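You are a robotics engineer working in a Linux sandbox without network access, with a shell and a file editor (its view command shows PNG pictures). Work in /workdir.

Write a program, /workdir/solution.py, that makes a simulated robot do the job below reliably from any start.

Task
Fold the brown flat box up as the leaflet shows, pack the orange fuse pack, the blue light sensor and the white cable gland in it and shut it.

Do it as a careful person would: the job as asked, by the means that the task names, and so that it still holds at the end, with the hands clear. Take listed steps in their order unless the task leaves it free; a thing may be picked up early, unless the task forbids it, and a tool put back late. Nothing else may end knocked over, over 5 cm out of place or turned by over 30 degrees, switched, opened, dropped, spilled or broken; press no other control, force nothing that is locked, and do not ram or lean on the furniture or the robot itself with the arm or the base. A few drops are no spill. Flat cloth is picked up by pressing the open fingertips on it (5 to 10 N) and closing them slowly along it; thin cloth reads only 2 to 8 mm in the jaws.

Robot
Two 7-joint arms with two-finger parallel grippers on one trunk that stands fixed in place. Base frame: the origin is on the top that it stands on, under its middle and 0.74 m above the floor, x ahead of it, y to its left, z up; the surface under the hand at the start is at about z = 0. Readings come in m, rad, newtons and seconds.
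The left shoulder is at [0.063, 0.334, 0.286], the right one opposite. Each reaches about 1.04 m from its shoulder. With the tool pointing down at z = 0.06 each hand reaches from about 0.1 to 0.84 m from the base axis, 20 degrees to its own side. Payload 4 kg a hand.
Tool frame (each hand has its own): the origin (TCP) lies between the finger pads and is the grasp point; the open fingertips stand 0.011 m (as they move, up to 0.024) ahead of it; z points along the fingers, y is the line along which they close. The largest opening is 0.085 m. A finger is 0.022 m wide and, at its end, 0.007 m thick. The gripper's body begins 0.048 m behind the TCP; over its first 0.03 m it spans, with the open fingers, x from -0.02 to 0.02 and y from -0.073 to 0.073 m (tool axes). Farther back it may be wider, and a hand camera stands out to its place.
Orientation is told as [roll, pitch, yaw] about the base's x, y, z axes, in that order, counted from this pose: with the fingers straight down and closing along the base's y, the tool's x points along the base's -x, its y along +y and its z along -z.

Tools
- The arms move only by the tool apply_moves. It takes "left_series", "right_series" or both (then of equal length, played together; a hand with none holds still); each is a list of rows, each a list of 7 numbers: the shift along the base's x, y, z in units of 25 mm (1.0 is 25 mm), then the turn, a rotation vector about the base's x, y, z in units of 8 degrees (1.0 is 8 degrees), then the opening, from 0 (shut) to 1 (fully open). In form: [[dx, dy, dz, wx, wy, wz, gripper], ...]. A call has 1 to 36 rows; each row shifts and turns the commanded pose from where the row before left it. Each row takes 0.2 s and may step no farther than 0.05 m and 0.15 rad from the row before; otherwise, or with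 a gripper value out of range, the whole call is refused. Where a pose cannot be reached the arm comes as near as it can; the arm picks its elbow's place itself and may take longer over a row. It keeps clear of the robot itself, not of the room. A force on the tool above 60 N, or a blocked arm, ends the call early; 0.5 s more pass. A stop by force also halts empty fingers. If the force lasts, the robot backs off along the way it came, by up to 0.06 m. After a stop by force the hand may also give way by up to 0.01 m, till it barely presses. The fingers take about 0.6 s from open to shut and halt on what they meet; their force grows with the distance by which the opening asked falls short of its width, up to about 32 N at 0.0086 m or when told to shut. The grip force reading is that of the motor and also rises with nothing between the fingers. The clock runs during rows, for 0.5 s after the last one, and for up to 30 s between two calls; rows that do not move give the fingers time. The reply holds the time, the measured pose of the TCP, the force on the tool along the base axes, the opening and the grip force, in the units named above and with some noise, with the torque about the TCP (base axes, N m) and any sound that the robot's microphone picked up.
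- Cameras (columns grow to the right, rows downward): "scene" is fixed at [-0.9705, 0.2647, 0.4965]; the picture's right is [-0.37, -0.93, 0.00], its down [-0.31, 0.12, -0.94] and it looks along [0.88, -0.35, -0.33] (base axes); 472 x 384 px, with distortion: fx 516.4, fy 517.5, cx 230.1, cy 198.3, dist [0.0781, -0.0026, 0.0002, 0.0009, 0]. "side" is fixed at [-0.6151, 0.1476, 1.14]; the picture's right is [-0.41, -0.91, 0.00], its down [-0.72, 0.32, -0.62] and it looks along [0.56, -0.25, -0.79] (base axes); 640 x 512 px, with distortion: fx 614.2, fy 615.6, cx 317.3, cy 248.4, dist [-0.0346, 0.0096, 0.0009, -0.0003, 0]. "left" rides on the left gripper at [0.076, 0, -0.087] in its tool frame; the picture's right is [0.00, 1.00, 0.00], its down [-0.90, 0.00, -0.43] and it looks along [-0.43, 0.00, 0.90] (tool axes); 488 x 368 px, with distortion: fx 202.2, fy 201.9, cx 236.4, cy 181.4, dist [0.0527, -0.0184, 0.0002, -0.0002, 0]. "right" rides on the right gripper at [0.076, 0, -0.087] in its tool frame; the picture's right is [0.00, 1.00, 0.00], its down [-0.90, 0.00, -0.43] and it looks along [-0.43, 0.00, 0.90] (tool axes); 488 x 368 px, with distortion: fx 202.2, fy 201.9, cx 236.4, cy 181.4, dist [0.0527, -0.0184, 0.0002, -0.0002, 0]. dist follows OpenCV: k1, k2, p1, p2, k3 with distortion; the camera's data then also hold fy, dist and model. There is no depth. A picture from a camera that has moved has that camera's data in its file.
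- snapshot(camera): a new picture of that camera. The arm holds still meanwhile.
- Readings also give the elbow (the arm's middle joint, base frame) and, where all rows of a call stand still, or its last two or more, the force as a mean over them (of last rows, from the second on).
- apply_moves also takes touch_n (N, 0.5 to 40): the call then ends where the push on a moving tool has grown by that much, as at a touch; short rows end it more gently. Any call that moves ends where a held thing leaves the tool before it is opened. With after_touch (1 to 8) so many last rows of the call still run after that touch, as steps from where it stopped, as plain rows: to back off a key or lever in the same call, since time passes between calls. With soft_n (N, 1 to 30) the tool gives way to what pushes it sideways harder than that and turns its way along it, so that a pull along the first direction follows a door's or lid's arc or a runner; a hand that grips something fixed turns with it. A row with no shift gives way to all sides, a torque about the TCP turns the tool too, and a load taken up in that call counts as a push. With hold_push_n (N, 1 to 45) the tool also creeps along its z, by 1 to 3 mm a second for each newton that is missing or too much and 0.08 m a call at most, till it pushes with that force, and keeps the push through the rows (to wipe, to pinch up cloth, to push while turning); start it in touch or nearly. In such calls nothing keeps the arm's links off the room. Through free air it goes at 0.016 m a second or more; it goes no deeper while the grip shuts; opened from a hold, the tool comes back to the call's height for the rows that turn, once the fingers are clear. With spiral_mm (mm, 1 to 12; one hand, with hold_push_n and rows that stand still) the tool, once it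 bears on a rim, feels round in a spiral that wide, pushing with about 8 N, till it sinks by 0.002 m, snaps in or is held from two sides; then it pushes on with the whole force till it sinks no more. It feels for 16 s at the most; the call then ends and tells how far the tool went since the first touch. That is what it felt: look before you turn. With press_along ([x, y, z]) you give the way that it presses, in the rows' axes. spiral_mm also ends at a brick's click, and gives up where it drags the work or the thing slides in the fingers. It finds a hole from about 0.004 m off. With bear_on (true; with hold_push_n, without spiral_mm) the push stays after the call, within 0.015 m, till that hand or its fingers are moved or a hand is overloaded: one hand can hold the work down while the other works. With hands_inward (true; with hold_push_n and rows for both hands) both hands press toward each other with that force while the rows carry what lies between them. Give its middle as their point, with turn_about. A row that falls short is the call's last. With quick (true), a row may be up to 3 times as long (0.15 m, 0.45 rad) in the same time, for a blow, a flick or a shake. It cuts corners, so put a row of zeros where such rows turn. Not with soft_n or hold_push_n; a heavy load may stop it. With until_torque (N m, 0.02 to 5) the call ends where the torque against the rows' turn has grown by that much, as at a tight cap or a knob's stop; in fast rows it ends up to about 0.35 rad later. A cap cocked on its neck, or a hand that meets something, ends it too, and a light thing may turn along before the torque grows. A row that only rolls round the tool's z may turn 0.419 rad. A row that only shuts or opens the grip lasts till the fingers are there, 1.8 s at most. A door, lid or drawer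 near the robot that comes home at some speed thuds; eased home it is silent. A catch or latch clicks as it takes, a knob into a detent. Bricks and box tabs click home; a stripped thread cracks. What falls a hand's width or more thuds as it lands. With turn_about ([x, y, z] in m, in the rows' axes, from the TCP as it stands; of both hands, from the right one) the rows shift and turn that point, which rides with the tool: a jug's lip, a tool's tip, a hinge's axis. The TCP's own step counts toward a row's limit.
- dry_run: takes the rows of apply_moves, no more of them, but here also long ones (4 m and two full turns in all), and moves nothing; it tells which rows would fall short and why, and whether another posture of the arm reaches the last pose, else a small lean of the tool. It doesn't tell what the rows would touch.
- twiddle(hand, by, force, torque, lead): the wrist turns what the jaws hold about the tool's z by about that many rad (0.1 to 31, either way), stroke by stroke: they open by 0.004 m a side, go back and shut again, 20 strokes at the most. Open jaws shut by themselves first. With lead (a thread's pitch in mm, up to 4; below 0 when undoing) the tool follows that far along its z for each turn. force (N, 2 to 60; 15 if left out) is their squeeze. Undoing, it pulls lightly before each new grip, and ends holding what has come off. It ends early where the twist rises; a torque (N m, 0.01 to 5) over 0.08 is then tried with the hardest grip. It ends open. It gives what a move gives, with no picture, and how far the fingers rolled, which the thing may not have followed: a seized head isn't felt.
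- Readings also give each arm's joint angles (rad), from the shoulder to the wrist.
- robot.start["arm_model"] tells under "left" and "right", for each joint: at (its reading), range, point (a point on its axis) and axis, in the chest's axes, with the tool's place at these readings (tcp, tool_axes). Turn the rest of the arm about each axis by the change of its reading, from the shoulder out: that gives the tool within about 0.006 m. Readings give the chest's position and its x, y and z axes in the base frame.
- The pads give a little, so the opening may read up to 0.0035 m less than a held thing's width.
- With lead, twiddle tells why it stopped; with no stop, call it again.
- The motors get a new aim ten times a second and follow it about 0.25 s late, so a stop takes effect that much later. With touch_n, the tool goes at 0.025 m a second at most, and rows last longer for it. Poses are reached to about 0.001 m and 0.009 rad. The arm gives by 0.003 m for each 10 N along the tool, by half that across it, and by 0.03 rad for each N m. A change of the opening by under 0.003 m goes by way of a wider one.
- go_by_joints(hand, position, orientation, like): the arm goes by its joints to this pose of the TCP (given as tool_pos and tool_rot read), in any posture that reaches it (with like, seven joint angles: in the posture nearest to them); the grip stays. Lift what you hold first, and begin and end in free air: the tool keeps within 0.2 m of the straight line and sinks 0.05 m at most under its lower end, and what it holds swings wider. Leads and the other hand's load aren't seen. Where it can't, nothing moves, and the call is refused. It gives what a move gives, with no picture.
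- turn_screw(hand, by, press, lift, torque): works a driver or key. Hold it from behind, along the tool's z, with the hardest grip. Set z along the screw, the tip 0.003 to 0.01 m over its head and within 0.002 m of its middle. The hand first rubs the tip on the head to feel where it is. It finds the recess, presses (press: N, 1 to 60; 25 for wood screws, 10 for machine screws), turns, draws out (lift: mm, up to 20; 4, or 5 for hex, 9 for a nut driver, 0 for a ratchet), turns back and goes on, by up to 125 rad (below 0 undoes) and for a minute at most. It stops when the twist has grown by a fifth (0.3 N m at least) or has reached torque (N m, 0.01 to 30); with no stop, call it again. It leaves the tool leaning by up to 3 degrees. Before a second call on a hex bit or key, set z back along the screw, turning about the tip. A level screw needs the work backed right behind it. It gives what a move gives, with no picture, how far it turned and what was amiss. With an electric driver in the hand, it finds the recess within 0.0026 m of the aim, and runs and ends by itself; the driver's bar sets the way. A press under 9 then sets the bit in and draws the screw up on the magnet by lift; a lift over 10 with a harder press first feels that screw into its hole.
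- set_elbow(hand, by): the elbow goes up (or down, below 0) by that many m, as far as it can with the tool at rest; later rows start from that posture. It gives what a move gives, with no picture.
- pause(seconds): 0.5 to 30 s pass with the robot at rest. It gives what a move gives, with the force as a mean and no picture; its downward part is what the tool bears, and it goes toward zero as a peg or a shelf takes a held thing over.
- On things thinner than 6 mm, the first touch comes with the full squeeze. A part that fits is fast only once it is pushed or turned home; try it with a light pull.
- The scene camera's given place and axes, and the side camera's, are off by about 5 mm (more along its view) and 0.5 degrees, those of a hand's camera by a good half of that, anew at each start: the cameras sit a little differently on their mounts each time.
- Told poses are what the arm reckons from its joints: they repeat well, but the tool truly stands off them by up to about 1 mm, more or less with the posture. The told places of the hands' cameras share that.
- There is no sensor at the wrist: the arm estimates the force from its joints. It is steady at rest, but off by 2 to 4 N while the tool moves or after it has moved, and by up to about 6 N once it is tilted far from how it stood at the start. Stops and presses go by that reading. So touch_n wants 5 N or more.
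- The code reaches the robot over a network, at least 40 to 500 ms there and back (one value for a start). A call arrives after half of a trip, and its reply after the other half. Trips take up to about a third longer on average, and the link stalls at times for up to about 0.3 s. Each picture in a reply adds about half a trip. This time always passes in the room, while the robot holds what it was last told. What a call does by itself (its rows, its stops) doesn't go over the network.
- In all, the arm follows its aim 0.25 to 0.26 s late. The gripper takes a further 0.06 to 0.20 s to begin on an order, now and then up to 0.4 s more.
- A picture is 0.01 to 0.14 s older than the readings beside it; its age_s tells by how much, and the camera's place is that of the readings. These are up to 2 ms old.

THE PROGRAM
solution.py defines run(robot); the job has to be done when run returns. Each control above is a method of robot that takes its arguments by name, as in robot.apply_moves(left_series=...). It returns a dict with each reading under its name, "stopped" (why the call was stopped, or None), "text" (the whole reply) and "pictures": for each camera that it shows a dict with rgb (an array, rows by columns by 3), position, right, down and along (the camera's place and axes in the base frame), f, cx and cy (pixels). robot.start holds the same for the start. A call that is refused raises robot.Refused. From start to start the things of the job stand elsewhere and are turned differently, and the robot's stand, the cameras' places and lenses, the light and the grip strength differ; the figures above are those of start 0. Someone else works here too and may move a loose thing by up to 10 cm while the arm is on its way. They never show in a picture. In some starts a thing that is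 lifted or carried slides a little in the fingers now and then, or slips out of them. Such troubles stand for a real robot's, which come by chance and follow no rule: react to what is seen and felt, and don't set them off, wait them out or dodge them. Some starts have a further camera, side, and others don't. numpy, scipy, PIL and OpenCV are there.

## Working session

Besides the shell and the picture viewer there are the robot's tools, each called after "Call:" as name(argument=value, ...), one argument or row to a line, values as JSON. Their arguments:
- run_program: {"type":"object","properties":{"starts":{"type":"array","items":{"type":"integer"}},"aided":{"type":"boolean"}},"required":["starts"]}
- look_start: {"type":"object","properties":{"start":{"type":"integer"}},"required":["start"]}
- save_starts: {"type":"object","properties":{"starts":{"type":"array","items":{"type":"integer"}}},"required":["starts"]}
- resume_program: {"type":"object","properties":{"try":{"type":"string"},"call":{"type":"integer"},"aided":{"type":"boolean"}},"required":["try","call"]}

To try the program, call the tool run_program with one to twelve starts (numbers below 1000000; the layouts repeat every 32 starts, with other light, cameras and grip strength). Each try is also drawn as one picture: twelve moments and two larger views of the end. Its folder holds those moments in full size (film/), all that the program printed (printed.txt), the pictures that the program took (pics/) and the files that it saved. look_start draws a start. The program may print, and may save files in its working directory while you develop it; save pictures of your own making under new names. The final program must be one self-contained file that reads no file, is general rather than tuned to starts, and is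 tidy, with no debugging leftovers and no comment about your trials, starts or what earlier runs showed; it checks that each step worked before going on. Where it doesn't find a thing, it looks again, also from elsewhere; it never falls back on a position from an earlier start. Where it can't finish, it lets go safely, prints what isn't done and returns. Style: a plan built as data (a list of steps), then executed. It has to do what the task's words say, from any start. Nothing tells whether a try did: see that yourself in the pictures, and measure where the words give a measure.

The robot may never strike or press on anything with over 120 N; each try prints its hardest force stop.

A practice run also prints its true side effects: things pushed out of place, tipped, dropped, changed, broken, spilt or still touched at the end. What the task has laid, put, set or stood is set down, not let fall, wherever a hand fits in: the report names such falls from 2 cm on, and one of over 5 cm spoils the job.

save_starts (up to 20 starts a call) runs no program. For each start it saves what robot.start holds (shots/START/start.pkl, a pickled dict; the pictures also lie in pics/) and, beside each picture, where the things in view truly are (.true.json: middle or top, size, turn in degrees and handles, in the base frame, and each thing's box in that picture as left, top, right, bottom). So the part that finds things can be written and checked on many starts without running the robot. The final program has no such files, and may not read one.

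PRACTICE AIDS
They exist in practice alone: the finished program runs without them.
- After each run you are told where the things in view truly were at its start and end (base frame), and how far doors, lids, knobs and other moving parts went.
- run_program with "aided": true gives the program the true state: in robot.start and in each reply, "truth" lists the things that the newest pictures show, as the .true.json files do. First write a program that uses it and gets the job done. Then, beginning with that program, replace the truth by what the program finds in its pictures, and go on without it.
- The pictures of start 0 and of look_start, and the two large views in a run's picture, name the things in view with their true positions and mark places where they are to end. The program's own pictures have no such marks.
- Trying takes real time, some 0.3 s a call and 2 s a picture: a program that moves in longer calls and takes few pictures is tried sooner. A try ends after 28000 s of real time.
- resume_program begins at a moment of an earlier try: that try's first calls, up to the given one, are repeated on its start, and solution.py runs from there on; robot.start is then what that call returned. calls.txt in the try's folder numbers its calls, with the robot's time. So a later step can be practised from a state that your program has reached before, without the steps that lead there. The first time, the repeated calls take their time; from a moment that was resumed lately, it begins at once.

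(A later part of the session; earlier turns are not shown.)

Call:
run_program(
  starts=[1,4,7,20,13,22],
  aided=true,
)

```text
start 1: the program ran to its end; ended at 18 s after 8 calls; force stops 0; side effects: none; picture: runs/050_start1/film.png
truly, at the start (base frame, m): brown flat box middle [0.217, -0.406, 0.002], turned 42.0 degrees; orange fuse pack middle [0.401, -0.614, 0.009], turned 144.0 degrees; brown flat box inside top [0.216, -0.404, 0.003], turned 42.0 degrees; blue light sensor middle [0.43, -0.51, 0.009], turned -157.0 degrees; white cable gland middle [0.586, -0.514, 0.01], turned -26.0 degrees; leaflet middle [0.585, -0.146, 0.133], turned -40.0 degrees; brown flat box right front ear middle [0.38, -0.404, 0.002], turned to -0.0 degrees (shut 90.0, open 0.0); brown flat box inner wall middle [0.327, -0.528, 0.002], turned to -0.0 degrees (shut 90.0, open 0.0); brown flat box wall top middle [0.308, -0.507, 0.002], turned to -0.0 degrees (shut 90.0, open 0.0); brown flat box front wall middle [0.289, -0.486, 0.002], turned to -0.0 degrees (shut 90.0, open 0.0); brown flat box right lid wing middle [0.159, -0.173, 0.002], turned to 0.0 degrees (shut 90.0, open 0.0); brown flat box right back ear middle [0.237, -0.245, 0.002], turned to 0.0 degrees (shut 90.0, open 0.0); brown flat box right side middle [0.308, -0.324, 0.002], turned to 0.0 degrees (shut 90.0, open 0.0); brown flat box left front ear middle [0.198, -0.567, 0.002], turned to -0.0 degrees (shut 90.0, open 0.0); brown flat box left side middle [0.126, -0.487, 0.002], turned to -0.0 degrees (shut 90.0, open 0.0); brown flat box back wall middle [0.146, -0.326, 0.002], turned to -0.0 degrees (shut 90.0, open 0.0)
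truly, at the end (base frame, m): brown flat box middle [0.217, -0.406, 0.002], turned 42.0 degrees; orange fuse pack middle [0.401, -0.614, 0.009], turned 144.0 degrees; brown flat box inside top [0.216, -0.404, 0.003], turned 42.0 degrees; blue light sensor middle [0.43, -0.51, 0.009], turned -157.0 degrees; white cable gland middle [0.586, -0.514, 0.01], turned -26.0 degrees; brown flat box right back ear middle [0.237, -0.245, 0.002], turned to 0.0 degrees (shut 90.0, open 0.0); brown flat box right lid wing middle [0.159, -0.173, 0.002], turned to 0.0 degrees (shut 90.0, open 0.0); brown flat box right side middle [0.308, -0.324, 0.002], turned to 0.0 degrees (shut 90.0, open 0.0); brown flat box right front ear middle [0.38, -0.404, 0.002], turned to -0.0 degrees (shut 90.0, open 0.0); brown flat box inner wall middle [0.327, -0.528, 0.002], turned to -0.0 degrees (shut 90.0, open 0.0); brown flat box wall top middle [0.308, -0.507, 0.002], turned to -0.0 degrees (shut 90.0, open 0.0); brown flat box back wall middle [0.146, -0.326, 0.002], turned to -0.0 degrees (shut 90.0, open 0.0); brown flat box front wall middle [0.289, -0.486, 0.002], turned to -0.0 degrees (shut 90.0, open 0.0); leaflet middle [0.585, -0.146, 0.133], turned -40.0 degrees; brown flat box lid middle [0.078, -0.25, 0.002], turned to 0.0 degrees (shut 90.0, open 0.0); brown flat box lid flap middle [0.013, -0.177, 0.002], turned to 0.0 degrees (shut 90.0, open 0.0)
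truly, parts that move: brown flat box right front ear turns from 90 (shut) to 0 (open) degrees: -0 at the start, -0 to -0 on the way, -0 at the end; brown flat box inner wall turns from 90 (shut) to 0 (open) degrees: -0 at the start, -0 to -0 on the way, -0 at the end; brown flat box wall top turns from 90 (shut) to 0 (open) degrees: -0 at the start, -0 to -0 on the way, -0 at the end; brown flat box front wall turns from 90 (shut) to 0 (open) degrees: -0 at the start, -0 to -0 on the way, -0 at the end; brown flat box right lid wing turns from 90 (shut) to 0 (open) degrees: 0 at the start, 0 to 0 on the way, 0 at the end; brown flat box right back ear turns from 90 (shut) to 0 (open) degrees: 0 at the start, 0 to 0 on the way, 0 at the end; brown flat box right side turns from 90 (shut) to 0 (open) degrees: 0 at the start, 0 to 0 on the way, 0 at the end; brown flat box left front ear turns from 90 (shut) to 0 (open) degrees: -0 at the start, -0 to -0 on the way, -0 at the end
TROUBLE the robot refused: it found no way there; nothing moved

start 4: the program ran to its end; ended at 1179 s after 526 calls; force stops 0; side effects: none; picture: runs/050_start4/film.png
truly, at the start (base frame, m): brown flat box middle [0.288, -0.399, 0.002], turned 79.0 degrees; orange fuse pack middle [0.414, -0.663, 0.009], turned 160.0 degrees; brown flat box inside top [0.287, -0.399, 0.003], turned 79.0 degrees; blue light sensor middle [0.535, -0.418, 0.009], turned 75.0 degrees; white cable gland middle [0.476, -0.554, 0.01], turned 7.0 degrees; leaflet middle [0.49, -0.08, 0.133], turned -62.0 degrees; brown flat box left front ear middle [0.37, -0.54, 0.002], turned to -0.0 degrees (shut 90.0, open 0.0); brown flat box wall top middle [0.422, -0.426, 0.002], turned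 to -0.0 degrees (shut 90.0, open 0.0); brown flat box front wall middle [0.394, -0.42, 0.002], turned to -0.0 degrees (shut 90.0, open 0.0); brown flat box inner wall middle [0.45, -0.432, 0.002], turned to -0.0 degrees (shut 90.0, open 0.0); brown flat box left side middle [0.264, -0.519, 0.002], turned to 0.0 degrees (shut 90.0, open 0.0); brown flat box right front ear middle [0.418, -0.301, 0.002], turned to -0.0 degrees (shut 90.0, open 0.0); brown flat box right side middle [0.312, -0.279, 0.002], turned to 0.0 degrees (shut 90.0, open 0.0); brown flat box left back ear middle [0.16, -0.498, 0.002], turned to 0.0 degrees (shut 90.0, open 0.0); brown flat box back wall middle [0.183, -0.378, 0.002], turned to -0.0 degrees (shut 90.0, open 0.0); brown flat box right back ear middle [0.208, -0.258, 0.002], turned to 0.0 degrees (shut 90.0, open 0.0)
truly, at the end (base frame, m): brown flat box middle [0.235, -0.218, 0.002], turned 22.0 degrees; orange fuse pack middle [0.414, -0.663, 0.009], turned 160.0 degrees; brown flat box inside top [0.234, -0.216, 0.003], turned 22.0 degrees; blue light sensor middle [0.767, -0.364, 0.009], turned 75.0 degrees; white cable gland middle [0.475, -0.562, 0.01], turned 31.0 degrees; brown flat box inner wall middle [0.277, -0.322, 0.036], turned to 60.7 degrees (shut 90.0, open 0.0); brown flat box wall top middle [0.285, -0.34, 0.017], turned to 67.8 degrees (shut 90.0, open 0.0); brown flat box front wall middle [0.275, -0.317, 0.007], turned to 13.4 degrees (shut 90.0, open 0.0); brown flat box right front ear middle [0.333, -0.264, 0.033], turned to 86.6 degrees (shut 90.0, open 0.0); brown flat box left front ear middle [0.2, -0.32, 0.031], turned to 84.3 degrees (shut 90.0, open 0.0); brown flat box right side middle [0.329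, -0.179, 0.027], turned to 77.8 degrees (shut 90.0, open 0.0); brown flat box left side middle [0.142, -0.256, 0.027], turned to 82.7 degrees (shut 90.0, open 0.0); brown flat box right back ear middle [0.273, -0.116, 0.033], turned to 86.1 degrees (shut 90.0, open 0.0); brown flat box left back ear middle [0.138, -0.171, 0.031], turned to 86.6 degrees (shut 90.0, open 0.0); brown flat box back wall middle [0.194, -0.119, 0.002], turned to -0.1 degrees (shut 90.0, open 0.0); brown flat box right lid wing middle [0.237, 0.013, 0.021], turned to 98.1 degrees (shut 90.0, open 0.0)
truly, parts that move: brown flat box left front ear turns from 90 (shut) to 0 (open) degrees: -0 at the start, -16.8 to 144.9 on the way, 84.3 at the end; brown flat box wall top turns from 90 (shut) to 0 (open) degrees: -0 at the start, -0 to 116.5 on the way, 67.8 at the end; brown flat box front wall turns from 90 (shut) to 0 (open) degrees: -0 at the start, -0 to 91 on the way, 13.4 at the end; brown flat box inner wall turns from 90 (shut) to 0 (open) degrees: -0 at the start, -0 to 103.1 on the way, 60.7 at the end; brown flat box left side turns from 90 (shut) to 0 (open) degrees: 0 at the start, 0 to 143.9 on the way, 82.7 at the end; brown flat box right front ear turns from 90 (shut) to 0 (open) degrees: -0 at the start, -15.6 to 148.1 on the way, 86.6 at the end; brown flat box right side turns from 90 (shut) to 0 (open) degrees: 0 at the start, 0 to 143.4 on the way, 77.8 at the end; brown flat box left back ear turns from 90 (shut) to 0 (open) degrees: 0 at the start, -17.1 to 151.7 on the way, 86.6 at the end
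turn the right front ear in: not yet as it should be
roll the inner wall in and lock its tabs: the inner wall jams
roll the inner wall in and lock its tabs: not yet as it should be
roll the inner wall in and lock its tabs: not yet as it should be
roll the inner wall in and lock its tabs: not yet as it should be
fold the back wall up: not yet as it should be
fold the back wall up: not yet as it should be
fold the back wall up: not yet as it should be
fold the back wall up: not yet as it should be
fold the back wall up: not yet as it should be
GAVE UP at fold the back wall up

start 7: the program ran to its end; ended at 24 s after 8 calls; force stops 0; side effects: none; picture: runs/050_start7/film.png
truly, at the start (base frame, m): brown flat box middle [0.243, -0.381, 0.002], turned 59.0 degrees; orange fuse pack middle [0.653, -0.532, 0.009], turned -178.0 degrees; brown flat box inside top [0.241, -0.38, 0.003], turned 59.0 degrees; blue light sensor middle [0.516, -0.757, 0.009], turned -86.0 degrees; white cable gland middle [0.565, -0.518, 0.01], turned -37.0 degrees; leaflet middle [0.442, -0.132, 0.133], turned -50.0 degrees; brown flat box inner wall middle [0.384, -0.466, 0.002], turned to -0.0 degrees (shut 90.0, open 0.0); brown flat box left front ear middle [0.272, -0.541, 0.002], turned to -0.0 degrees (shut 90.0, open 0.0); brown flat box wall top middle [0.359, -0.451, 0.002], turned to -0.0 degrees (shut 90.0, open 0.0); brown flat box front wall middle [0.335, -0.437, 0.002], turned to -0.0 degrees (shut 90.0, open 0.0); brown flat box left side middle [0.18, -0.486, 0.002], turned to 0.0 degrees (shut 90.0, open 0.0); brown flat box right front ear middle [0.398, -0.332, 0.002], turned to -0.0 degrees (shut 90.0, open 0.0); brown flat box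 right side middle [0.306, -0.277, 0.002], turned to 0.0 degrees (shut 90.0, open 0.0)
truly, at the end (base frame, m): brown flat box middle [0.243, -0.381, 0.002], turned 59.0 degrees; orange fuse pack middle [0.653, -0.532, 0.009], turned -178.0 degrees; brown flat box inside top [0.241, -0.38, 0.003], turned 59.0 degrees; blue light sensor middle [0.516, -0.757, 0.009], turned -86.0 degrees; white cable gland middle [0.565, -0.518, 0.01], turned -37.0 degrees; brown flat box inner wall middle [0.384, -0.466, 0.002], turned to -0.0 degrees (shut 90.0, open 0.0); brown flat box wall top middle [0.359, -0.451, 0.002], turned to -0.0 degrees (shut 90.0, open 0.0); brown flat box front wall middle [0.335, -0.437, 0.002], turned to -0.0 degrees (shut 90.0, open 0.0); brown flat box right back ear middle [0.214, -0.222, 0.002], turned to 0.0 degrees (shut 90.0, open 0.0); brown flat box right lid wing middle [0.118, -0.176, 0.002], turned to 0.0 degrees (shut 90.0, open 0.0); brown flat box right front ear middle [0.398, -0.332, 0.002], turned to -0.0 degrees (shut 90.0, open 0.0); leaflet middle [0.442, -0.132, 0.133], turned -50.0 degrees; brown flat box back wall middle [0.151, -0.326, 0.002], turned to -0.0 degrees (shut 90.0, open 0.0); brown flat box right side middle [0.306, -0.277, 0.002], turned to 0.0 degrees (shut 90.0, open 0.0); brown flat box left front ear middle [0.272, -0.541, 0.002], turned to -0.0 degrees (shut 90.0, open 0.0); brown flat box lid middle [0.064, -0.273, 0.002], turned to -0.0 degrees (shut 90.0, open 0.0)
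truly, parts that move: brown flat box inner wall turns from 90 (shut) to 0 (open) degrees: -0 at the start, -0 to -0 on the way, -0 at the end; brown flat box left front ear turns from 90 (shut) to 0 (open) degrees: -0 at the start, -0 to -0 on the way, -0 at the end; brown flat box wall top turns from 90 (shut) to 0 (open) degrees: -0 at the start, -0 to -0 on the way, -0 at the end; brown flat box front wall turns from 90 (shut) to 0 (open) degrees: -0 at the start, -0 to -0 on the way, -0 at the end; brown flat box left side turns from 90 (shut) to 0 (open) degrees: 0 at the start, 0 to 0 on the way, 0 at the end; brown flat box right front ear turns from 90 (shut) to 0 (open) degrees: -0 at the start, -0 to -0 on the way, -0 at the end; brown flat box right side turns from 90 (shut) to 0 (open) degrees: 0 at the start, 0 to 0 on the way, 0 at the end; brown flat box right back ear turns from 90 (shut) to 0 (open) degrees: 0 at the start, 0 to 0 on the way, 0 at the end
TROUBLE the robot refused: it found no way there; nothing moved

start 20: the program ran to its end; ended at 865 s after 412 calls; force stops 0; side effects: none; picture: runs/050_start20/film.png
truly, at the start (base frame, m): brown flat box middle [0.291, -0.391, 0.002], turned 18.0 degrees; orange fuse pack middle [0.509, -0.592, 0.009], turned -147.0 degrees; brown flat box inside top [0.291, -0.39, 0.003], turned 18.0 degrees; blue light sensor middle [0.608, -0.566, 0.009], turned -38.0 degrees; white cable gland middle [0.487, -0.492, 0.01], turned -65.0 degrees; leaflet middle [0.497, -0.092, 0.133], turned -59.0 degrees; brown flat box right front ear middle [0.441, -0.455, 0.002], turned to -0.0 degrees (shut 90.0, open 0.0); brown flat box front wall middle [0.325, -0.493, 0.002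], turned to -0.0 degrees (shut 90.0, open 0.0); brown flat box wall top middle [0.334, -0.52, 0.002], turned to -0.0 degrees (shut 90.0, open 0.0); brown flat box right side middle [0.407, -0.353, 0.002], turned to 0.0 degrees (shut 90.0, open 0.0); brown flat box inner wall middle [0.343, -0.547, 0.002], turned to -0.0 degrees (shut 90.0, open 0.0); brown flat box right lid wing middle [0.33, -0.154, 0.002], turned to 0.0 degrees (shut 90.0, open 0.0); brown flat box right back ear middle [0.373, -0.251, 0.002], turned to 0.0 degrees (shut 90.0, open 0.0); brown flat box left front ear middle [0.209, -0.532, 0.002], turned to -0.0 degrees (shut 90.0, open 0.0); brown flat box lid flap middle [0.194, -0.1, 0.002], turned to 0.0 degrees (shut 90.0, open 0.0); brown flat box back wall middle [0.257, -0.289, 0.002], turned to -0.0 degrees (shut 90.0, open 0.0)
truly, at the end (base frame, m): brown flat box middle [0.434, -0.398, 0.002], turned 34.0 degrees; orange fuse pack middle [0.403, -0.426, 0.012], turned 35.0 degrees; brown flat box inside top [0.433, -0.397, 0.003], turned 34.0 degrees; blue light sensor middle [0.474, -0.373, 0.012], turned 34.0 degrees; white cable gland middle [0.409, -0.363, 0.013], turned -55.0 degrees; brown flat box wall top middle [0.478, -0.463, 0.052], turned to 91.7 degrees (shut 90.0, open 0.0); brown flat box front wall middle [0.48, -0.466, 0.027], turned to 89.4 degrees (shut 90.0, open 0.0); brown flat box inner wall middle [0.476, -0.46, 0.027], turned to 87.5 degrees (shut 90.0, open 0.0); brown flat box lid flap middle [0.473, -0.456, 0.025], turned to 85.1 degrees (shut 90.0, open 0.0); brown flat box lid middle [0.43, -0.392, 0.049], turned to 94.7 degrees (shut 90.0, open 0.0); brown flat box right front ear middle [0.534,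 -0.425, 0.027], turned to 89.6 degrees (shut 90.0, open 0.0); brown flat box back wall middle [0.387, -0.33, 0.027], turned to 87.7 degrees (shut 90.0, open 0.0); brown flat box left front ear middle [0.422, -0.501, 0.027], turned to 89.6 degrees (shut 90.0, open 0.0); brown flat box left back ear middle [0.333, -0.372, 0.027], turned to 89.5 degrees (shut 90.0, open 0.0); brown flat box right back ear middle [0.446, -0.295, 0.027], turned to 89.5 degrees (shut 90.0, open 0.0); brown flat box left lid wing middle [0.357, -0.445, 0.03], turned to 96.7 degrees (shut 90.0, open 0.0)
truly, parts that move: brown flat box right front ear turns from 90 (shut) to 0 (open) degrees: -0 at the start, -6.7 to 146.8 on the way, 89.6 at the end; brown flat box front wall turns from 90 (shut) to 0 (open) degrees: -0 at the start, -0 to 90.7 on the way, 89.4 at the end; brown flat box wall top turns from 90 (shut) to 0 (open) degrees: -0 at the start, -0 to 114.5 on the way, 91.7 at the end; brown flat box right side turns from 90 (shut) to 0 (open) degrees: 0 at the start, 0 to 139.3 on the way, 89.7 at the end; brown flat box inner wall turns from 90 (shut) to 0 (open) degrees: -0 at the start, -0 to 97.8 on the way, 87.5 at the end; brown flat box right lid wing turns from 90 (shut) to 0 (open) degrees: 0 at the start, 0 to 167 on the way, 97.1 at the end; brown flat box right back ear turns from 90 (shut) to 0 (open) degrees: 0 at the start, -6.8 to 148.4 on the way, 89.5 at the end; brown flat box left front ear turns from 90 (shut) to 0 (open) degrees: -0 at the start, -9.8 to 143.3 on the way, 89.6 at the end
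moving the orange fuse pack: the fingers are empty
moving the white cable gland: stopped in row 19 (right hand): the held thing left the tool; the commanded pose is now the measured one
fold the back wall up: the left arm finds no way out
fold the back wall up: not yet as it should be
fold the back wall up: the left arm finds no way out
fold the back wall up: not yet as it should be

start 13: the program ran to its end; ended at 907 s after 383 calls; force stops 0; side effects: none; picture: runs/050_start13/film.png
truly, at the start (base frame, m): brown flat box middle [0.191, -0.212, 0.002], turned 44.0 degrees; orange fuse pack middle [0.329, -0.494, 0.009], turned 84.0 degrees; brown flat box inside top [0.19, -0.211, 0.003], turned 44.0 degrees; blue light sensor middle [0.245, -0.525, 0.009], turned -26.0 degrees; white cable gland middle [0.421, -0.393, 0.01], turned -33.0 degrees; leaflet middle [0.285, 0.082, 0.133], turned -38.0 degrees; brown flat box inner wall middle [0.305, -0.33, 0.002], turned to -0.0 degrees (shut 90.0, open 0.0); brown flat box right front ear middle [0.353, -0.205, 0.002], turned to -0.0 degrees (shut 90.0, open 0.0); brown flat box wall top middle [0.285, -0.31, 0.002], turned to -0.0 degrees (shut 90.0, open 0.0); brown flat box right side middle [0.279, -0.127, 0.002], turned to 0.0 degrees (shut 90.0, open 0.0); brown flat box front wall middle [0.265, -0.289, 0.002], turned to -0.0 degrees (shut 90.0, open 0.0); brown flat box left front ear middle [0.178, -0.374, 0.002], turned to -0.0 degrees (shut 90.0, open 0.0)
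truly, at the end (base frame, m): brown flat box middle [0.491, -0.437, 0.002], turned -5.0 degrees; orange fuse pack middle [0.712, -0.394, 0.009], turned 84.0 degrees; brown flat box inside top [0.491, -0.435, 0.003], turned -5.0 degrees; blue light sensor middle [0.245, -0.525, 0.009], turned -26.0 degrees; white cable gland middle [0.796, -0.309, 0.01], turned -131.0 degrees; brown flat box left back ear middle [0.426, -0.348, 0.032], turned to 81.8 degrees (shut 90.0, open 0.0); brown flat box left side middle [0.391, -0.427, 0.027], turned to 79.6 degrees (shut 90.0, open 0.0); brown flat box right back ear middle [0.57, -0.363, 0.031], turned to 85.4 degrees (shut 90.0, open 0.0); brown flat box back wall middle [0.501, -0.33, 0.002], turned to -0.0 degrees (shut 90.0, open 0.0); brown flat box left front ear middle [0.412, -0.511, 0.032], turned to 83.8 degrees (shut 90.0, open 0.0); brown flat box right side middle [0.591, -0.446, 0.027], turned to 82.3 degrees (shut 90.0, open 0.0); brown flat box front wall middle [0.482, -0.536, 0.02], turned to 45.0 degrees (shut 90.0, open 0.0); brown flat box wall top middle [0.48, -0.555, 0.041], turned to 14.3 degrees (shut 90.0, open 0.0); brown flat box inner wall middle [0.479, -0.569, 0.065], turned to 1.4 degrees (shut 90.0, open 0.0); brown flat box right front ear middle [0.555, -0.524, 0.031], turned to 84.4 degrees (shut 90.0, open 0.0); brown flat box lid middle [0.51, -0.228, 0.002], turned to 0.0 degrees (shut 90.0, open 0.0)
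truly, parts that move: brown flat box inner wall turns from 90 (shut) to 0 (open) degrees: -0 at the start, -0.9 to 10.6 on the way, 1.4 at the end; brown flat box right front ear turns from 90 (shut) to 0 (open) degrees: -0 at the start, -12.1 to 144.7 on the way, 84.4 at the end; brown flat box wall top turns from 90 (shut) to 0 (open) degrees: -0 at the start, -0 to 30.1 on the way, 14.3 at the end; brown flat box right side turns from 90 (shut) to 0 (open) degrees: 0 at the start, 0 to 141.9 on the way, 82.3 at the end; brown flat box front wall turns from 90 (shut) to 0 (open) degrees: -0 at the start, -0.1 to 81.8 on the way, 45 at the end; brown flat box left front ear turns from 90 (shut) to 0 (open) degrees: -0 at the start, -16 to 144.6 on the way, 83.8 at the end; brown flat box back wall turns from 90 (shut) to 0 (open) degrees: -0 at the start, -0.1 to 0.3 on the way, -0 at the end; brown flat box left side turns from 90 (shut) to 0 (open) degrees: 0 at the start, 0 to 143.5 on the way, 79.6 at the end
moving the white cable gland: a pose was out of reach
fold the sides up: a pose was out of reach
the right hand could not rise freely: a pose was out of reach
fold the sides up: not yet as it should be
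crease the front wall: not yet as it should be
crease the front wall: not yet as it should be
crease the front wall: stopped in row 1 (left hand): the arm was blocked; the commanded pose is now the measured one
crease the front wall: not yet as it should be
crease the front wall: not yet as it should be
crease the front wall: not yet as it should be
GAVE UP at crease the front wall

start 22: the program ran to its end; ended at 807 s after 345 calls; force stops 0; side effects: none; picture: runs/050_start22/film.png
truly, at the start (base frame, m): brown flat box middle [0.212, -0.179, 0.002], turned -179.0 degrees; orange fuse pack middle [0.196, 0.08, 0.009], turned -15.0 degrees; brown flat box inside top [0.212, -0.181, 0.003], turned -179.0 degrees; blue light sensor middle [0.245, 0.247, 0.009], turned -128.0 degrees; white cable gland middle [0.145, 0.188, 0.01], turned 135.0 degrees; brown flat box left side middle [0.334, -0.178, 0.002], turned to 0.0 degrees (shut 90.0, open 0.0); brown flat box left back ear middle [0.335, -0.284, 0.002], turned to 0.0 degrees (shut 90.0, open 0.0); brown flat box left front ear middle [0.333, -0.07, 0.002], turned to -0.0 degrees (shut 90.0, open 0.0); brown flat box left lid wing middle [0.326, -0.39, 0.002], turned to 0.0 degrees (shut 90.0, open 0.0); brown flat box front wall middle [0.211, -0.072, 0.002], turned to -0.0 degrees (shut 90.0, open 0.0); brown flat box back wall middle [0.213, -0.286, 0.002], turned to -0.0 degrees (shut 90.0, open 0.0); brown flat box wall top middle [0.21, -0.043, 0.002], turned to -0.0 degrees (shut 90.0, open 0.0); brown flat box inner wall middle [0.21, -0.015, 0.002], turned to -0.0 degrees (shut 90.0, open 0.0); brown flat box lid middle [0.215, -0.388, 0.002], turned to 0.0 degrees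 (shut 90.0, open 0.0); brown flat box right side middle [0.09, -0.181, 0.002], turned to 0.0 degrees (shut 90.0, open 0.0)
truly, at the end (base frame, m): brown flat box middle [0.232, 0.055, 0.002], turned 172.0 degrees; orange fuse pack middle [0.254, 0.372, 0.009], turned -15.0 degrees; brown flat box inside top [0.231, 0.053, 0.003], turned 172.0 degrees; blue light sensor middle [-0.122, 0.315, 0.009], turned -33.0 degrees; white cable gland middle [-0.096, 0.228, 0.01], turned 111.0 degrees; brown flat box inner wall middle [0.25, 0.186, 0.066], turned to 1.4 degrees (shut 90.0, open 0.0); brown flat box wall top middle [0.248, 0.172, 0.042], turned to 11.9 degrees (shut 90.0, open 0.0); brown flat box left front ear middle [0.314, 0.126, 0.031], turned to 83.5 degrees (shut 90.0, open 0.0); brown flat box front wall middle [0.245, 0.153, 0.02], turned to 46.7 degrees (shut 90.0, open 0.0); brown flat box right front ear middle [0.171, 0.144, 0.032], turned to 86.0 degrees (shut 90.0, open 0.0); brown flat box left side middle [0.331, 0.041, 0.027], turned to 81.5 degrees (shut 90.0, open 0.0); brown flat box right side middle [0.132, 0.069, 0.027], turned to 79.9 degrees (shut 90.0, open 0.0); brown flat box left back ear middle [0.292, -0.033, 0.031], turned to 89.1 degrees (shut 90.0, open 0.0); brown flat box right back ear middle [0.148, -0.014, 0.032], turned to 86.3 degrees (shut 90.0, open 0.0); brown flat box back wall middle [0.217, -0.051, 0.002], turned to 0.0 degrees (shut 90.0, open 0.0); brown flat box lid middle [0.202, -0.152, 0.002], turned to -0.0 degrees (shut 90.0, open 0.0)
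truly, parts that move: brown flat box left side turns from 90 (shut) to 0 (open) degrees: 0 at the start, 0 to 142.1 on the way, 81.5 at the end; brown flat box left back ear turns from 90 (shut) to 0 (open) degrees: 0 at the start, -12.8 to 153.6 on the way, 89.1 at the end; brown flat box left front ear turns from 90 (shut) to 0 (open) degrees: -0 at the start, -12.6 to 143.7 on the way, 83.5 at the end; brown flat box left lid wing turns from 90 (shut) to 0 (open) degrees: 0 at the start, 0 to 0 on the way, 0 at the end; brown flat box front wall turns from 90 (shut) to 0 (open) degrees: -0 at the start, -0 to 84.4 on the way, 46.7 at the end; brown flat box back wall turns from 90 (shut) to 0 (open) degrees: -0 at the start, -0.2 to 0.3 on the way, 0 at the end; brown flat box wall top turns from 90 (shut) to 0 (open) degrees: -0 at the start, -0 to 27.7 on the way, 11.9 at the end; brown flat box inner wall turns from 90 (shut) to 0 (open) degrees: -0 at the start, -1.6 to 10.3 on the way, 1.4 at the end
crease the front wall: not yet as it should be
crease the front wall: not yet as it should be
moving the white cable gland: the fingers are empty
moving the blue light sensor: the fingers are empty
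moving the blue light sensor: a pose was out of reach
crease the front wall: a pose was out of reach
the right hand could not rise freely: a pose was out of reach
crease the front wall: not yet as it should be
crease the front wall: the right arm finds no way out
crease the front wall: not yet as it should be
crease the front wall: not yet as it should be
GAVE UP at crease the front wall
```

```bash
cd /workdir; cut -c1-260 runs/050_start1/log.txt; cut -c1-260 runs/050_start7/log.txt; cat runs/050_start1/calls.txt | cut -c1-400; grep -h "REFUSED" runs/05*/log.txt | sort | uniq -c
```

```text
  leaflet err [-3.   2.  -0.6] bench err [-0.3 -1.3  0.4]
  bring ease 1.00 box [ 437. -140.   44.] [('l', 57, 0.22, 'z', [0.0, 0.0, -1.0], 'x', [-1.0, 0.0, 0.0])]
   #1 t2 apply  l[380.2 184.9 211.9] w0 F[ 0. -0. -0.] r[ 105.4 -179.8  298.9] w0 F[-1.  1. -2.] X=217 Y=-406 yaw=42
   #2 t4 go_by  r[  99.4 -165.9  352. ] w0 F[-2. -2. -1.]
   #3 t6 go_by  l[117.9 160.2 319. ] w0 F[-0.  1. -1.]
   #4 t6 snaps left
  bring ease 1.00 box [ 437. -140.   44.] [('l', 5, 0.25, 'z', [0.0, 0.0, -1.0], 'x', [1.0, 0.0, 0.0])]
   #5 t16 go_by  l[ 95.9 181.4 318.8] w0 F[-0.  0.  0.]
   #6 t16 snaps left
  bring ease 1.00 box [ 437. -140.   44.] [('r', 49, 0.12, 'z', [0.0, 0.0, -1.0], 'x', [-0.9, 0.5, 0.0])]
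   #7 t18 go_by  l[191.2 114.2 314.5] w0 F[-1. -0. -0.]
   #8 go_by_joints REFUSED it found no way there; nothing moved
>> TROUBLE the robot refused: it found no way there; nothing moved
== end 0 call 8 t18 wall 22
  leaflet err [-0.5 15.5 -0.7] bench err [-4.7  5.2 -0.2]
  bring ease 1.00 box [ 441. -102.   60.] [('l', 57, 0.22, 'z', [0.0, 0.0, -1.0], 'x', [-1.0, 0.0, 0.0])]
   #1 t3 apply  l[437.6 -84.7 274.3] w0 F[-0.  1. -1.] r[-108.7 -281.2  235.4] w0 F[-0. -0.  0.] X=243 Y=-381 yaw=59
   #2 t5 go_by  l[468.5 -64.  341.2] w0 F[ 1.  1. -1.]
   #3 t8 go_by  l[150.5 116.4 319. ] w0 F[ 0. -0.  0.]
   #4 t8 snaps left
  bring ease 1.00 box [ 441. -102.   60.] [('l', 5, 0.25, 'z', [0.0, 0.0, -1.0], 'x', [1.0, 0.0, 0.0])]
   #5 t19 go_by  l[135.2 142.8 319.1] w0 F[ 1.  0. -1.]
   #6 t19 snaps left
  bring ease 1.00 box [ 441. -102.   60.] [('r', 58, 0.1, 'z', [0.0, 0.0, -1.0], 'x', [-1.0, 0.0, 0.0])]
   #7 t23 go_by  r[  26.2 -167.4  313. ] w0 F[ 0. -1.  2.]
   #8 go_by_joints REFUSED it found no way there; nothing moved
>> TROUBLE the robot refused: it found no way there; nothing moved
== end 0 call 8 t23 wall 26
1 2.5 s apply_moves
2 3.9 s go_by_joints
3 6.3 s go_by_joints
4 6.3 s snapshot
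5 16.3 s go_by_joints
6 16.4 s snapshot
7 17.9 s go_by_joints
      2    #8 go_by_joints REFUSED it found no way there; nothing moved
```

```bash
cd /workdir && for s in 4 20 13 22; do echo "#### $s"; grep -E "^==|>>|hinges|check|survey|leaflet err" runs/050_start$s/log.txt | cut -c1-170; done
```

```text
#### 4
  leaflet err [-2.   6.  -0.3] bench err [ 0.2 -1.9 -0.3]
  leaflet err [-1.   3.9 -0. ] bench err [ 1.7  1.1 -0. ]
  survey err [ 1.5 -0.1 -0.3] mounts {'scene': array([ 2.3,  4.4, -3.8,  0.1, -0.3,  0.1]), 'right': array([ 3.6,  2.2,  5. ,  0.2, -0.2, -0. ]), 'left': array([-0.2, -1.
== 0 fold the sides up call 14 t30 wall 38
  hinges {'ls': (81, 83.6), 'rs': (83, 83.4)} lead 5291
  hinges {'ls': (81, 83.6), 'rs': (83, 83.4)} lead 5291
  check True
== 1 turn the left back ear in call 37 t92 wall 131
  hinges {'lbe': (87, 87.8)} lead 371
  hinges {'lbe': (87, 87.8)} lead 371
  check True
== 2 turn the right back ear in call 55 t135 wall 179
  hinges {'rbe': (82, 87.3)} lead 763
  hinges {'rbe': (82, 87.3)} lead 763
  check True
== 3 turn the left front ear in call 79 t194 wall 246
  hinges {'lfe': (85, 84.4)} lead 1209
  hinges {'lfe': (85, 84.4)} lead 1209
  check True
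== 4 turn the right front ear in call 97 t232 wall 295
  hinges {'rfe': (64, 65.9)} lead 607
  hinges {'rfe': (64, 65.9)} lead 616
  hinges {'rfe': (62, 65.9)} lead 745
  hinges {'rfe': (62, 65.9)} lead 749
  check False
>> turn the right front ear in: not yet as it should be
  hinges {'rfe': (142, 86.7)} lead 49
  hinges {'rfe': (142, 86.7)} lead 49
  hinges {'rfe': (86, 86.7)} lead 236
  hinges {'rfe': (86, 86.7)} lead 236
  check True
== 5 crease the front wall call 137 t314 wall 401
  hinges {'fw': (14, 14.6), 'wt': (70, 67.1)} lead 1788
  hinges {'fw': (14, 14.6), 'wt': (70, 67.1)} lead 1788
  check True
== 6 roll the inner wall in and lock its tabs call 164 t380 wall 496
>> roll the inner wall in and lock its tabs: the inner wall jams
  hinges {'fw': (58, 51.8), 'wt': (88, 65.8), 'iw': (11, 43.4)} lead 1654
  hinges {'fw': (54, 51.8), 'wt': (74, 65.8), 'iw': (32, 43.4)} lead 1676
  hinges {'fw': (58, 51.8), 'wt': (76, 65.8), 'iw': (25, 43.4)} lead 1743
  hinges {'fw': (52, 51.8), 'wt': (90, 65.8), 'iw': (16, 43.4)} lead 487
  check False
>> roll the inner wall in and lock its tabs: not yet as it should be
  hinges {'fw': (63, 52.7), 'wt': (140, 62.5), 'iw': (9, 50.7)} lead 1259
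  hinges {'fw': (61, 52.7), 'wt': (83, 62.5), 'iw': (18, 50.7)} lead 2171
  hinges {'fw': (58, 52.7), 'wt': (83, 62.5), 'iw': (20, 50.7)} lead 1636
  hinges {'fw': (54, 52.7), 'wt': (72, 62.5), 'iw': (38, 50.7)} lead 1122
  check False
>> roll the inner wall in and lock its tabs: not yet as it should be
  hinges {'fw': (56, 53.3), 'wt': (79, 61.9), 'iw': (29, 51.8)} lead 415
  hinges {'fw': (54, 53.3), 'wt': (63, 61.9), 'iw': (47, 51.8)} lead 237
  hinges {'fw': (54, 53.3), 'wt': (63, 61.9), 'iw': (47, 51.8)} lead 227
  hinges {'fw': (54, 53.3), 'wt': (63, 61.9), 'iw': (47, 51.8)} lead 346
  check False
>> roll the inner wall in and lock its tabs: not yet as it should be
  hinges {'fw': (86, 89.3), 'wt': (88, 71.7), 'iw': (65, 101.7)} lead 376
  hinges {'fw': (86, 89.3), 'wt': (88, 71.7), 'iw': (65, 101.7)} lead 376
  check True
== 7 fold the lid's wings call 335 t725 wall 1038
  hinges {'lw': (94, 97.7), 'rw': (117, 98.3)} lead 1059
  hinges {'lw': (94, 97.7), 'rw': (117, 98.3)} lead 1085
  check True
== 8 fold the lid's flap call 359 t788 wall 1183
  hinges {'flap': (64, 69.4)} lead 1368
  hinges {'flap': (64, 69.4)} lead 1368
  check True
== 9 fold the back wall up call 383 t840 wall 1309
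  hinges {'bw': (-1, -0.1)} lead 2799
  hinges {'bw': (-2, -0.1)} lead 2053
  hinges {'bw': (1, -0.1)} lead 6663
  hinges {'bw': (-2, -0.1)} lead 3940
  check False
>> fold the back wall up: not yet as it should be
  hinges {'bw': (-7, -0.3)} lead 2503
  hinges {'bw': (-8, -0.3)} lead 1835
  hinges {'bw': (14, -0.1)} lead 19938
  hinges {'bw': (-4, -0.1)} lead 4115
  check False
>> fold the back wall up: not yet as it should be
  hinges {'bw': (20, -0.1)} lead 2508
  hinges {'bw': (6, -0.1)} lead 2010
  hinges {'bw': (8, -0.1)} lead 7701
  hinges {'bw': (10, -0.1)} lead 7756
  check False
>> fold the back wall up: not yet as it should be
  hinges {'bw': (7, -0.1)} lead 753
  hinges {'bw': (0, -0.1)} lead 1237
  hinges {'bw': (12, -0.1)} lead 8678
  hinges {'bw': (14, -0.1)} lead 8432
  check False
>> fold the back wall up: not yet as it should be
  hinges {'bw': (27, -0.1)} lead 1331
  hinges {'bw': (22, -0.1)} lead 2753
  hinges {'bw': (12, -0.1)} lead 6475
  hinges {'bw': (10, -0.1)} lead 5353
  check False
>> fold the back wall up: not yet as it should be
>> GAVE UP at fold the back wall up
== end 9 call 526 t1179 wall 1880
#### 20
  leaflet err [ 0.5  3.5 -0.1] bench err [ 0.2 -1.9 -0.1]
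  leaflet err [ 0.9  3.2 -0.4] bench err [-0.4 -4.7  0.1]
  survey err [ 1.4 -0.8  0.6] mounts {'scene': array([-0.8,  2.3, -2.1,  0.1,  0.2,  0. ]), 'right': array([ 3.3, -1. ,  3.1,  0.1, -0.3, -0.3]), 'left': array([ 0.6, -1.
== 0 fold the sides up call 12 t26 wall 36
>> moving the orange fuse pack: the fingers are empty
>> moving the white cable gland: stopped in row 19 (right hand): the held thing left the tool; the commanded pose is now the measured one
  hinges {'ls': (81, 81.6), 'rs': (81, 80.8)} lead 7229
  hinges {'ls': (81, 81.6), 'rs': (81, 80.8)} lead 7229
  check True
== 1 turn the left back ear in call 91 t184 wall 235
  hinges {'lbe': (80, 87.6)} lead 618
  hinges {'lbe': (80, 87.6)} lead 618
  check True
== 2 turn the right back ear in call 120 t252 wall 324
  hinges {'rbe': (87, 86.4)} lead 768
  hinges {'rbe': (87, 86.4)} lead 768
  check True
== 3 turn the left front ear in call 137 t283 wall 367
  hinges {'lfe': (83, 83.1)} lead 966
  hinges {'lfe': (83, 83.1)} lead 966
  check True
== 4 turn the right front ear in call 155 t314 wall 412
  hinges {'rfe': (85, 85.4)} lead 1282
  hinges {'rfe': (85, 85.4)} lead 1282
  check True
== 5 crease the front wall call 174 t351 wall 462
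  hinges {'fw': (18, 16.1), 'wt': (63, 65.7)} lead 1075
  hinges {'fw': (18, 16.1), 'wt': (63, 65.7)} lead 1075
  check True
== 6 roll the inner wall in and lock its tabs call 201 t417 wall 567
  hinges {'fw': (88, 89.4), 'wt': (88, 91.2), 'iw': (74, 88.0)} lead 405
  hinges {'fw': (88, 89.4), 'wt': (88, 91.2), 'iw': (74, 88.0)} lead 405
  check True
== 7 fold the lid's wings call 238 t479 wall 679
  hinges {'lw': (92, 97.1), 'rw': (97, 97.7)} lead 502
  hinges {'lw': (92, 97.1), 'rw': (97, 97.7)} lead 502
  check True
== 8 fold the lid's flap call 287 t586 wall 853
  hinges {'flap': (60, 63.5)} lead 701
  hinges {'flap': (60, 63.5)} lead 701
  check True
== 9 fold the back wall up call 311 t641 wall 941
>> fold the back wall up: the left arm finds no way out
  hinges {'bw': (104, -0.0)} lead 13874
  hinges {'bw': (105, -0.0)} lead 13417
  hinges {'bw': (-1, -0.0)} lead 28362
  hinges {'bw': (-1, -0.0)} lead 28325
  check False
>> fold the back wall up: not yet as it should be
>> fold the back wall up: the left arm finds no way out
  hinges {'bw': (-1, -0.0)} lead 9510
  hinges {'bw': (0, -0.0)} lead 9502
  hinges {'bw': (-1, -0.0)} lead 13116
  hinges {'bw': (0, -0.0)} lead 13568
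  check False
>> fold the back wall up: not yet as it should be
  hinges {'bw': (38, 36.0)} lead 234
  hinges {'bw': (38, 36.0)} lead 234
  check True
== 10 pack the orange fuse pack call 344 t722 wall 1094
== 11 pack the blue light sensor call 360 t752 wall 1151
== 12 pack the white cable gland call 375 t781 wall 1209
== 13 shut the lid call 390 t806 wall 1261
  hinges {'bw': (88, 87.7), 'lid': (94, 94.7)} lead 4842
  hinges {'bw': (88, 87.7), 'lid': (94, 94.7)} lead 4842
  check True
== end 14 call 412 t865 wall 1397
#### 13
  leaflet err [-6.5  1.   0.7] bench err [-1.6 -1.3  0.2]
  leaflet err [ 1.  -0.4  0.6] bench err [ 8.1 -1.2  0.6]
  survey err [ 1.  -1.4  0. ] mounts {'scene': array([-0.8,  0.6, -1.4, -0.2,  0. ,  0.1]), 'right': array([ 0.9,  2.4, -1.9,  0.2, -0.1,  0.1]), 'left': array([-2.4,  1.
== 0 fold the sides up call 15 t38 wall 49
>> moving the white cable gland: a pose was out of reach
>> fold the sides up: a pose was out of reach
>> the right hand could not rise freely: a pose was out of reach
  hinges {'ls': (-16, 0.0), 'rs': (110, 0.0)} lead 1
  hinges {'ls': (-16, 0.0), 'rs': (106, 0.0)} lead 3
  hinges {'ls': (2, 0.0), 'rs': (0, 0.0)} lead 104
  hinges {'ls': (-2, 0.0), 'rs': (2, 0.0)} lead 144
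  hinges {'ls': (4, 0.0), 'rs': (0, 0.0)} lead 106
  hinges {'ls': (-2, 0.0), 'rs': (2, 0.0)} lead 341
  check False
>> fold the sides up: not yet as it should be
  hinges {'ls': (81, 83.4), 'rs': (81, 82.5)} lead 6075
  hinges {'ls': (81, 83.4), 'rs': (81, 82.5)} lead 6075
  check True
== 1 turn the left back ear in call 115 t256 wall 309
  hinges {'lbe': (81, 90.5)} lead 816
  hinges {'lbe': (81, 90.5)} lead 816
  check True
== 2 turn the right back ear in call 146 t341 wall 418
  hinges {'rbe': (86, 85.7)} lead 422
  hinges {'rbe': (86, 85.7)} lead 422
  check True
== 3 turn the left front ear in call 164 t384 wall 469
  hinges {'lfe': (84, 83.8)} lead 1393
  hinges {'lfe': (84, 83.8)} lead 1393
  check True
== 4 turn the right front ear in call 182 t422 wall 523
  hinges {'rfe': (85, 84.4)} lead 821
  hinges {'rfe': (85, 84.4)} lead 821
  check True
== 5 crease the front wall call 201 t462 wall 579
  hinges {'fw': (0, 5.6), 'wt': (18, 8.8)} lead 4611
  hinges {'fw': (7, 5.6), 'wt': (7, 8.8)} lead 4655
  hinges {'fw': (9, 5.6), 'wt': (2, 8.8)} lead 6586
  hinges {'fw': (9, 5.6), 'wt': (2, 8.8)} lead 6729
  check False
>> crease the front wall: not yet as it should be
  hinges {'fw': (45, 42.7), 'wt': (115, 12.1)} lead 31
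  hinges {'fw': (45, 42.7), 'wt': (115, 12.1)} lead 34
  hinges {'fw': (45, 42.7), 'wt': (9, 12.1)} lead 1539
  hinges {'fw': (45, 42.7), 'wt': (9, 12.1)} lead 1578
  check False
>> crease the front wall: not yet as it should be
>> crease the front wall: stopped in row 1 (left hand): the arm was blocked; the commanded pose is now the measured one
  hinges {'fw': (45, 41.2), 'wt': (4, 11.9)} lead 3393
  hinges {'fw': (45, 41.2), 'wt': (7, 11.9)} lead 3367
  hinges {'fw': (45, 41.2), 'wt': (7, 11.9)} lead 4632
  hinges {'fw': (45, 41.2), 'wt': (4, 11.9)} lead 4622
  check False
>> crease the front wall: not yet as it should be
  hinges {'fw': (56, 45.1), 'wt': (-7, 12.0)} lead 266
  hinges {'fw': (50, 45.1), 'wt': (7, 12.0)} lead 364
  hinges {'fw': (47, 45.1), 'wt': (11, 12.0)} lead 3188
  hinges {'fw': (47, 45.1), 'wt': (11, 12.0)} lead 3250
  check False
>> crease the front wall: not yet as it should be
  hinges {'fw': (47, 45.0), 'wt': (11, 14.3)} lead 914
  hinges {'fw': (47, 45.0), 'wt': (16, 14.3)} lead 800
  hinges {'fw': (45, 45.0), 'wt': (16, 14.3)} lead 3433
  hinges {'fw': (45, 45.0), 'wt': (18, 14.3)} lead 3402
  check False
>> crease the front wall: not yet as it should be
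>> GAVE UP at crease the front wall
== end 5 call 383 t907 wall 1405
#### 22
  leaflet err [ 0.   0.5 -0. ] bench err [-0.  0. -0.]
  leaflet err [-11.5  -8.    6. ] bench err [-6.2  4.5 -0.5]
  survey err [ 0.5 -0.  -0.4] mounts {'scene': array([ 1.9,  2.9, -2.3, -0. , -0.2, -0. ]), 'right': array([-0.2,  0.8, -2.1,  0. ,  0.1,  0.1]), 'left': array([-1. , -3.
== 0 fold the sides up call 13 t31 wall 39
  hinges {'ls': (81, 82.6), 'rs': (83, 82.8)} lead 3943
  hinges {'ls': (81, 82.6), 'rs': (83, 82.8)} lead 3943
  check True
== 1 turn the left back ear in call 61 t139 wall 171
  hinges {'lbe': (90, 89.6)} lead 200
  hinges {'lbe': (90, 89.6)} lead 200
  check True
== 2 turn the right back ear in call 79 t176 wall 216
  hinges {'rbe': (88, 86.6)} lead 415
  hinges {'rbe': (88, 86.6)} lead 415
  check True
== 3 turn the left front ear in call 108 t237 wall 292
  hinges {'lfe': (85, 83.5)} lead 769
  hinges {'lfe': (85, 83.5)} lead 769
  check True
== 4 turn the right front ear in call 125 t272 wall 335
  hinges {'rfe': (86, 86.0)} lead 505
  hinges {'rfe': (86, 86.0)} lead 505
  check True
== 5 crease the front wall call 148 t326 wall 400
  hinges {'fw': (0, 1.8), 'wt': (9, 8.4)} lead 4074
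  hinges {'fw': (0, 1.8), 'wt': (9, 8.4)} lead 4139
  hinges {'fw': (0, 1.8), 'wt': (9, 8.4)} lead 4769
  hinges {'fw': (0, 1.8), 'wt': (9, 8.4)} lead 4917
  check False
>> crease the front wall: not yet as it should be
  hinges {'fw': (45, 46.6), 'wt': (18, 11.9)} lead 1491
  hinges {'fw': (45, 46.6), 'wt': (18, 11.9)} lead 1485
  hinges {'fw': (45, 46.6), 'wt': (18, 11.9)} lead 3129
  hinges {'fw': (45, 46.6), 'wt': (16, 11.9)} lead 3291
  check False
>> crease the front wall: not yet as it should be
>> moving the white cable gland: the fingers are empty
>> moving the blue light sensor: the fingers are empty
>> moving the blue light sensor: a pose was out of reach
>> crease the front wall: a pose was out of reach
>> the right hand could not rise freely: a pose was out of reach
  hinges {'fw': (58, 46.7), 'wt': (14, 11.9)} lead 788
  hinges {'fw': (52, 46.7), 'wt': (7, 11.9)} lead 887
  hinges {'fw': (43, 46.7), 'wt': (20, 11.9)} lead 2055
  hinges {'fw': (38, 46.7), 'wt': (25, 11.9)} lead 2143
  check False
>> crease the front wall: not yet as it should be
>> crease the front wall: the right arm finds no way out
  hinges {'fw': (40, 45.9), 'wt': (11, 11.9)} lead 247
  hinges {'fw': (43, 45.9), 'wt': (-2, 11.9)} lead 95
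  hinges {'fw': (29, 45.9), 'wt': (43, 11.9)} lead 1406
  hinges {'fw': (40, 45.9), 'wt': (22, 11.9)} lead 1637
  check False
>> crease the front wall: not yet as it should be
  hinges {'fw': (47, 46.7), 'wt': (11, 11.9)} lead 4929
  hinges {'fw': (47, 46.7), 'wt': (11, 11.9)} lead 5080
  hinges {'fw': (47, 46.7), 'wt': (11, 11.9)} lead 5350
  hinges {'fw': (47, 46.7), 'wt': (11, 11.9)} lead 5810
  check False
>> crease the front wall: not yet as it should be
>> GAVE UP at crease the front wall
== end 5 call 345 t807 wall 1124
```

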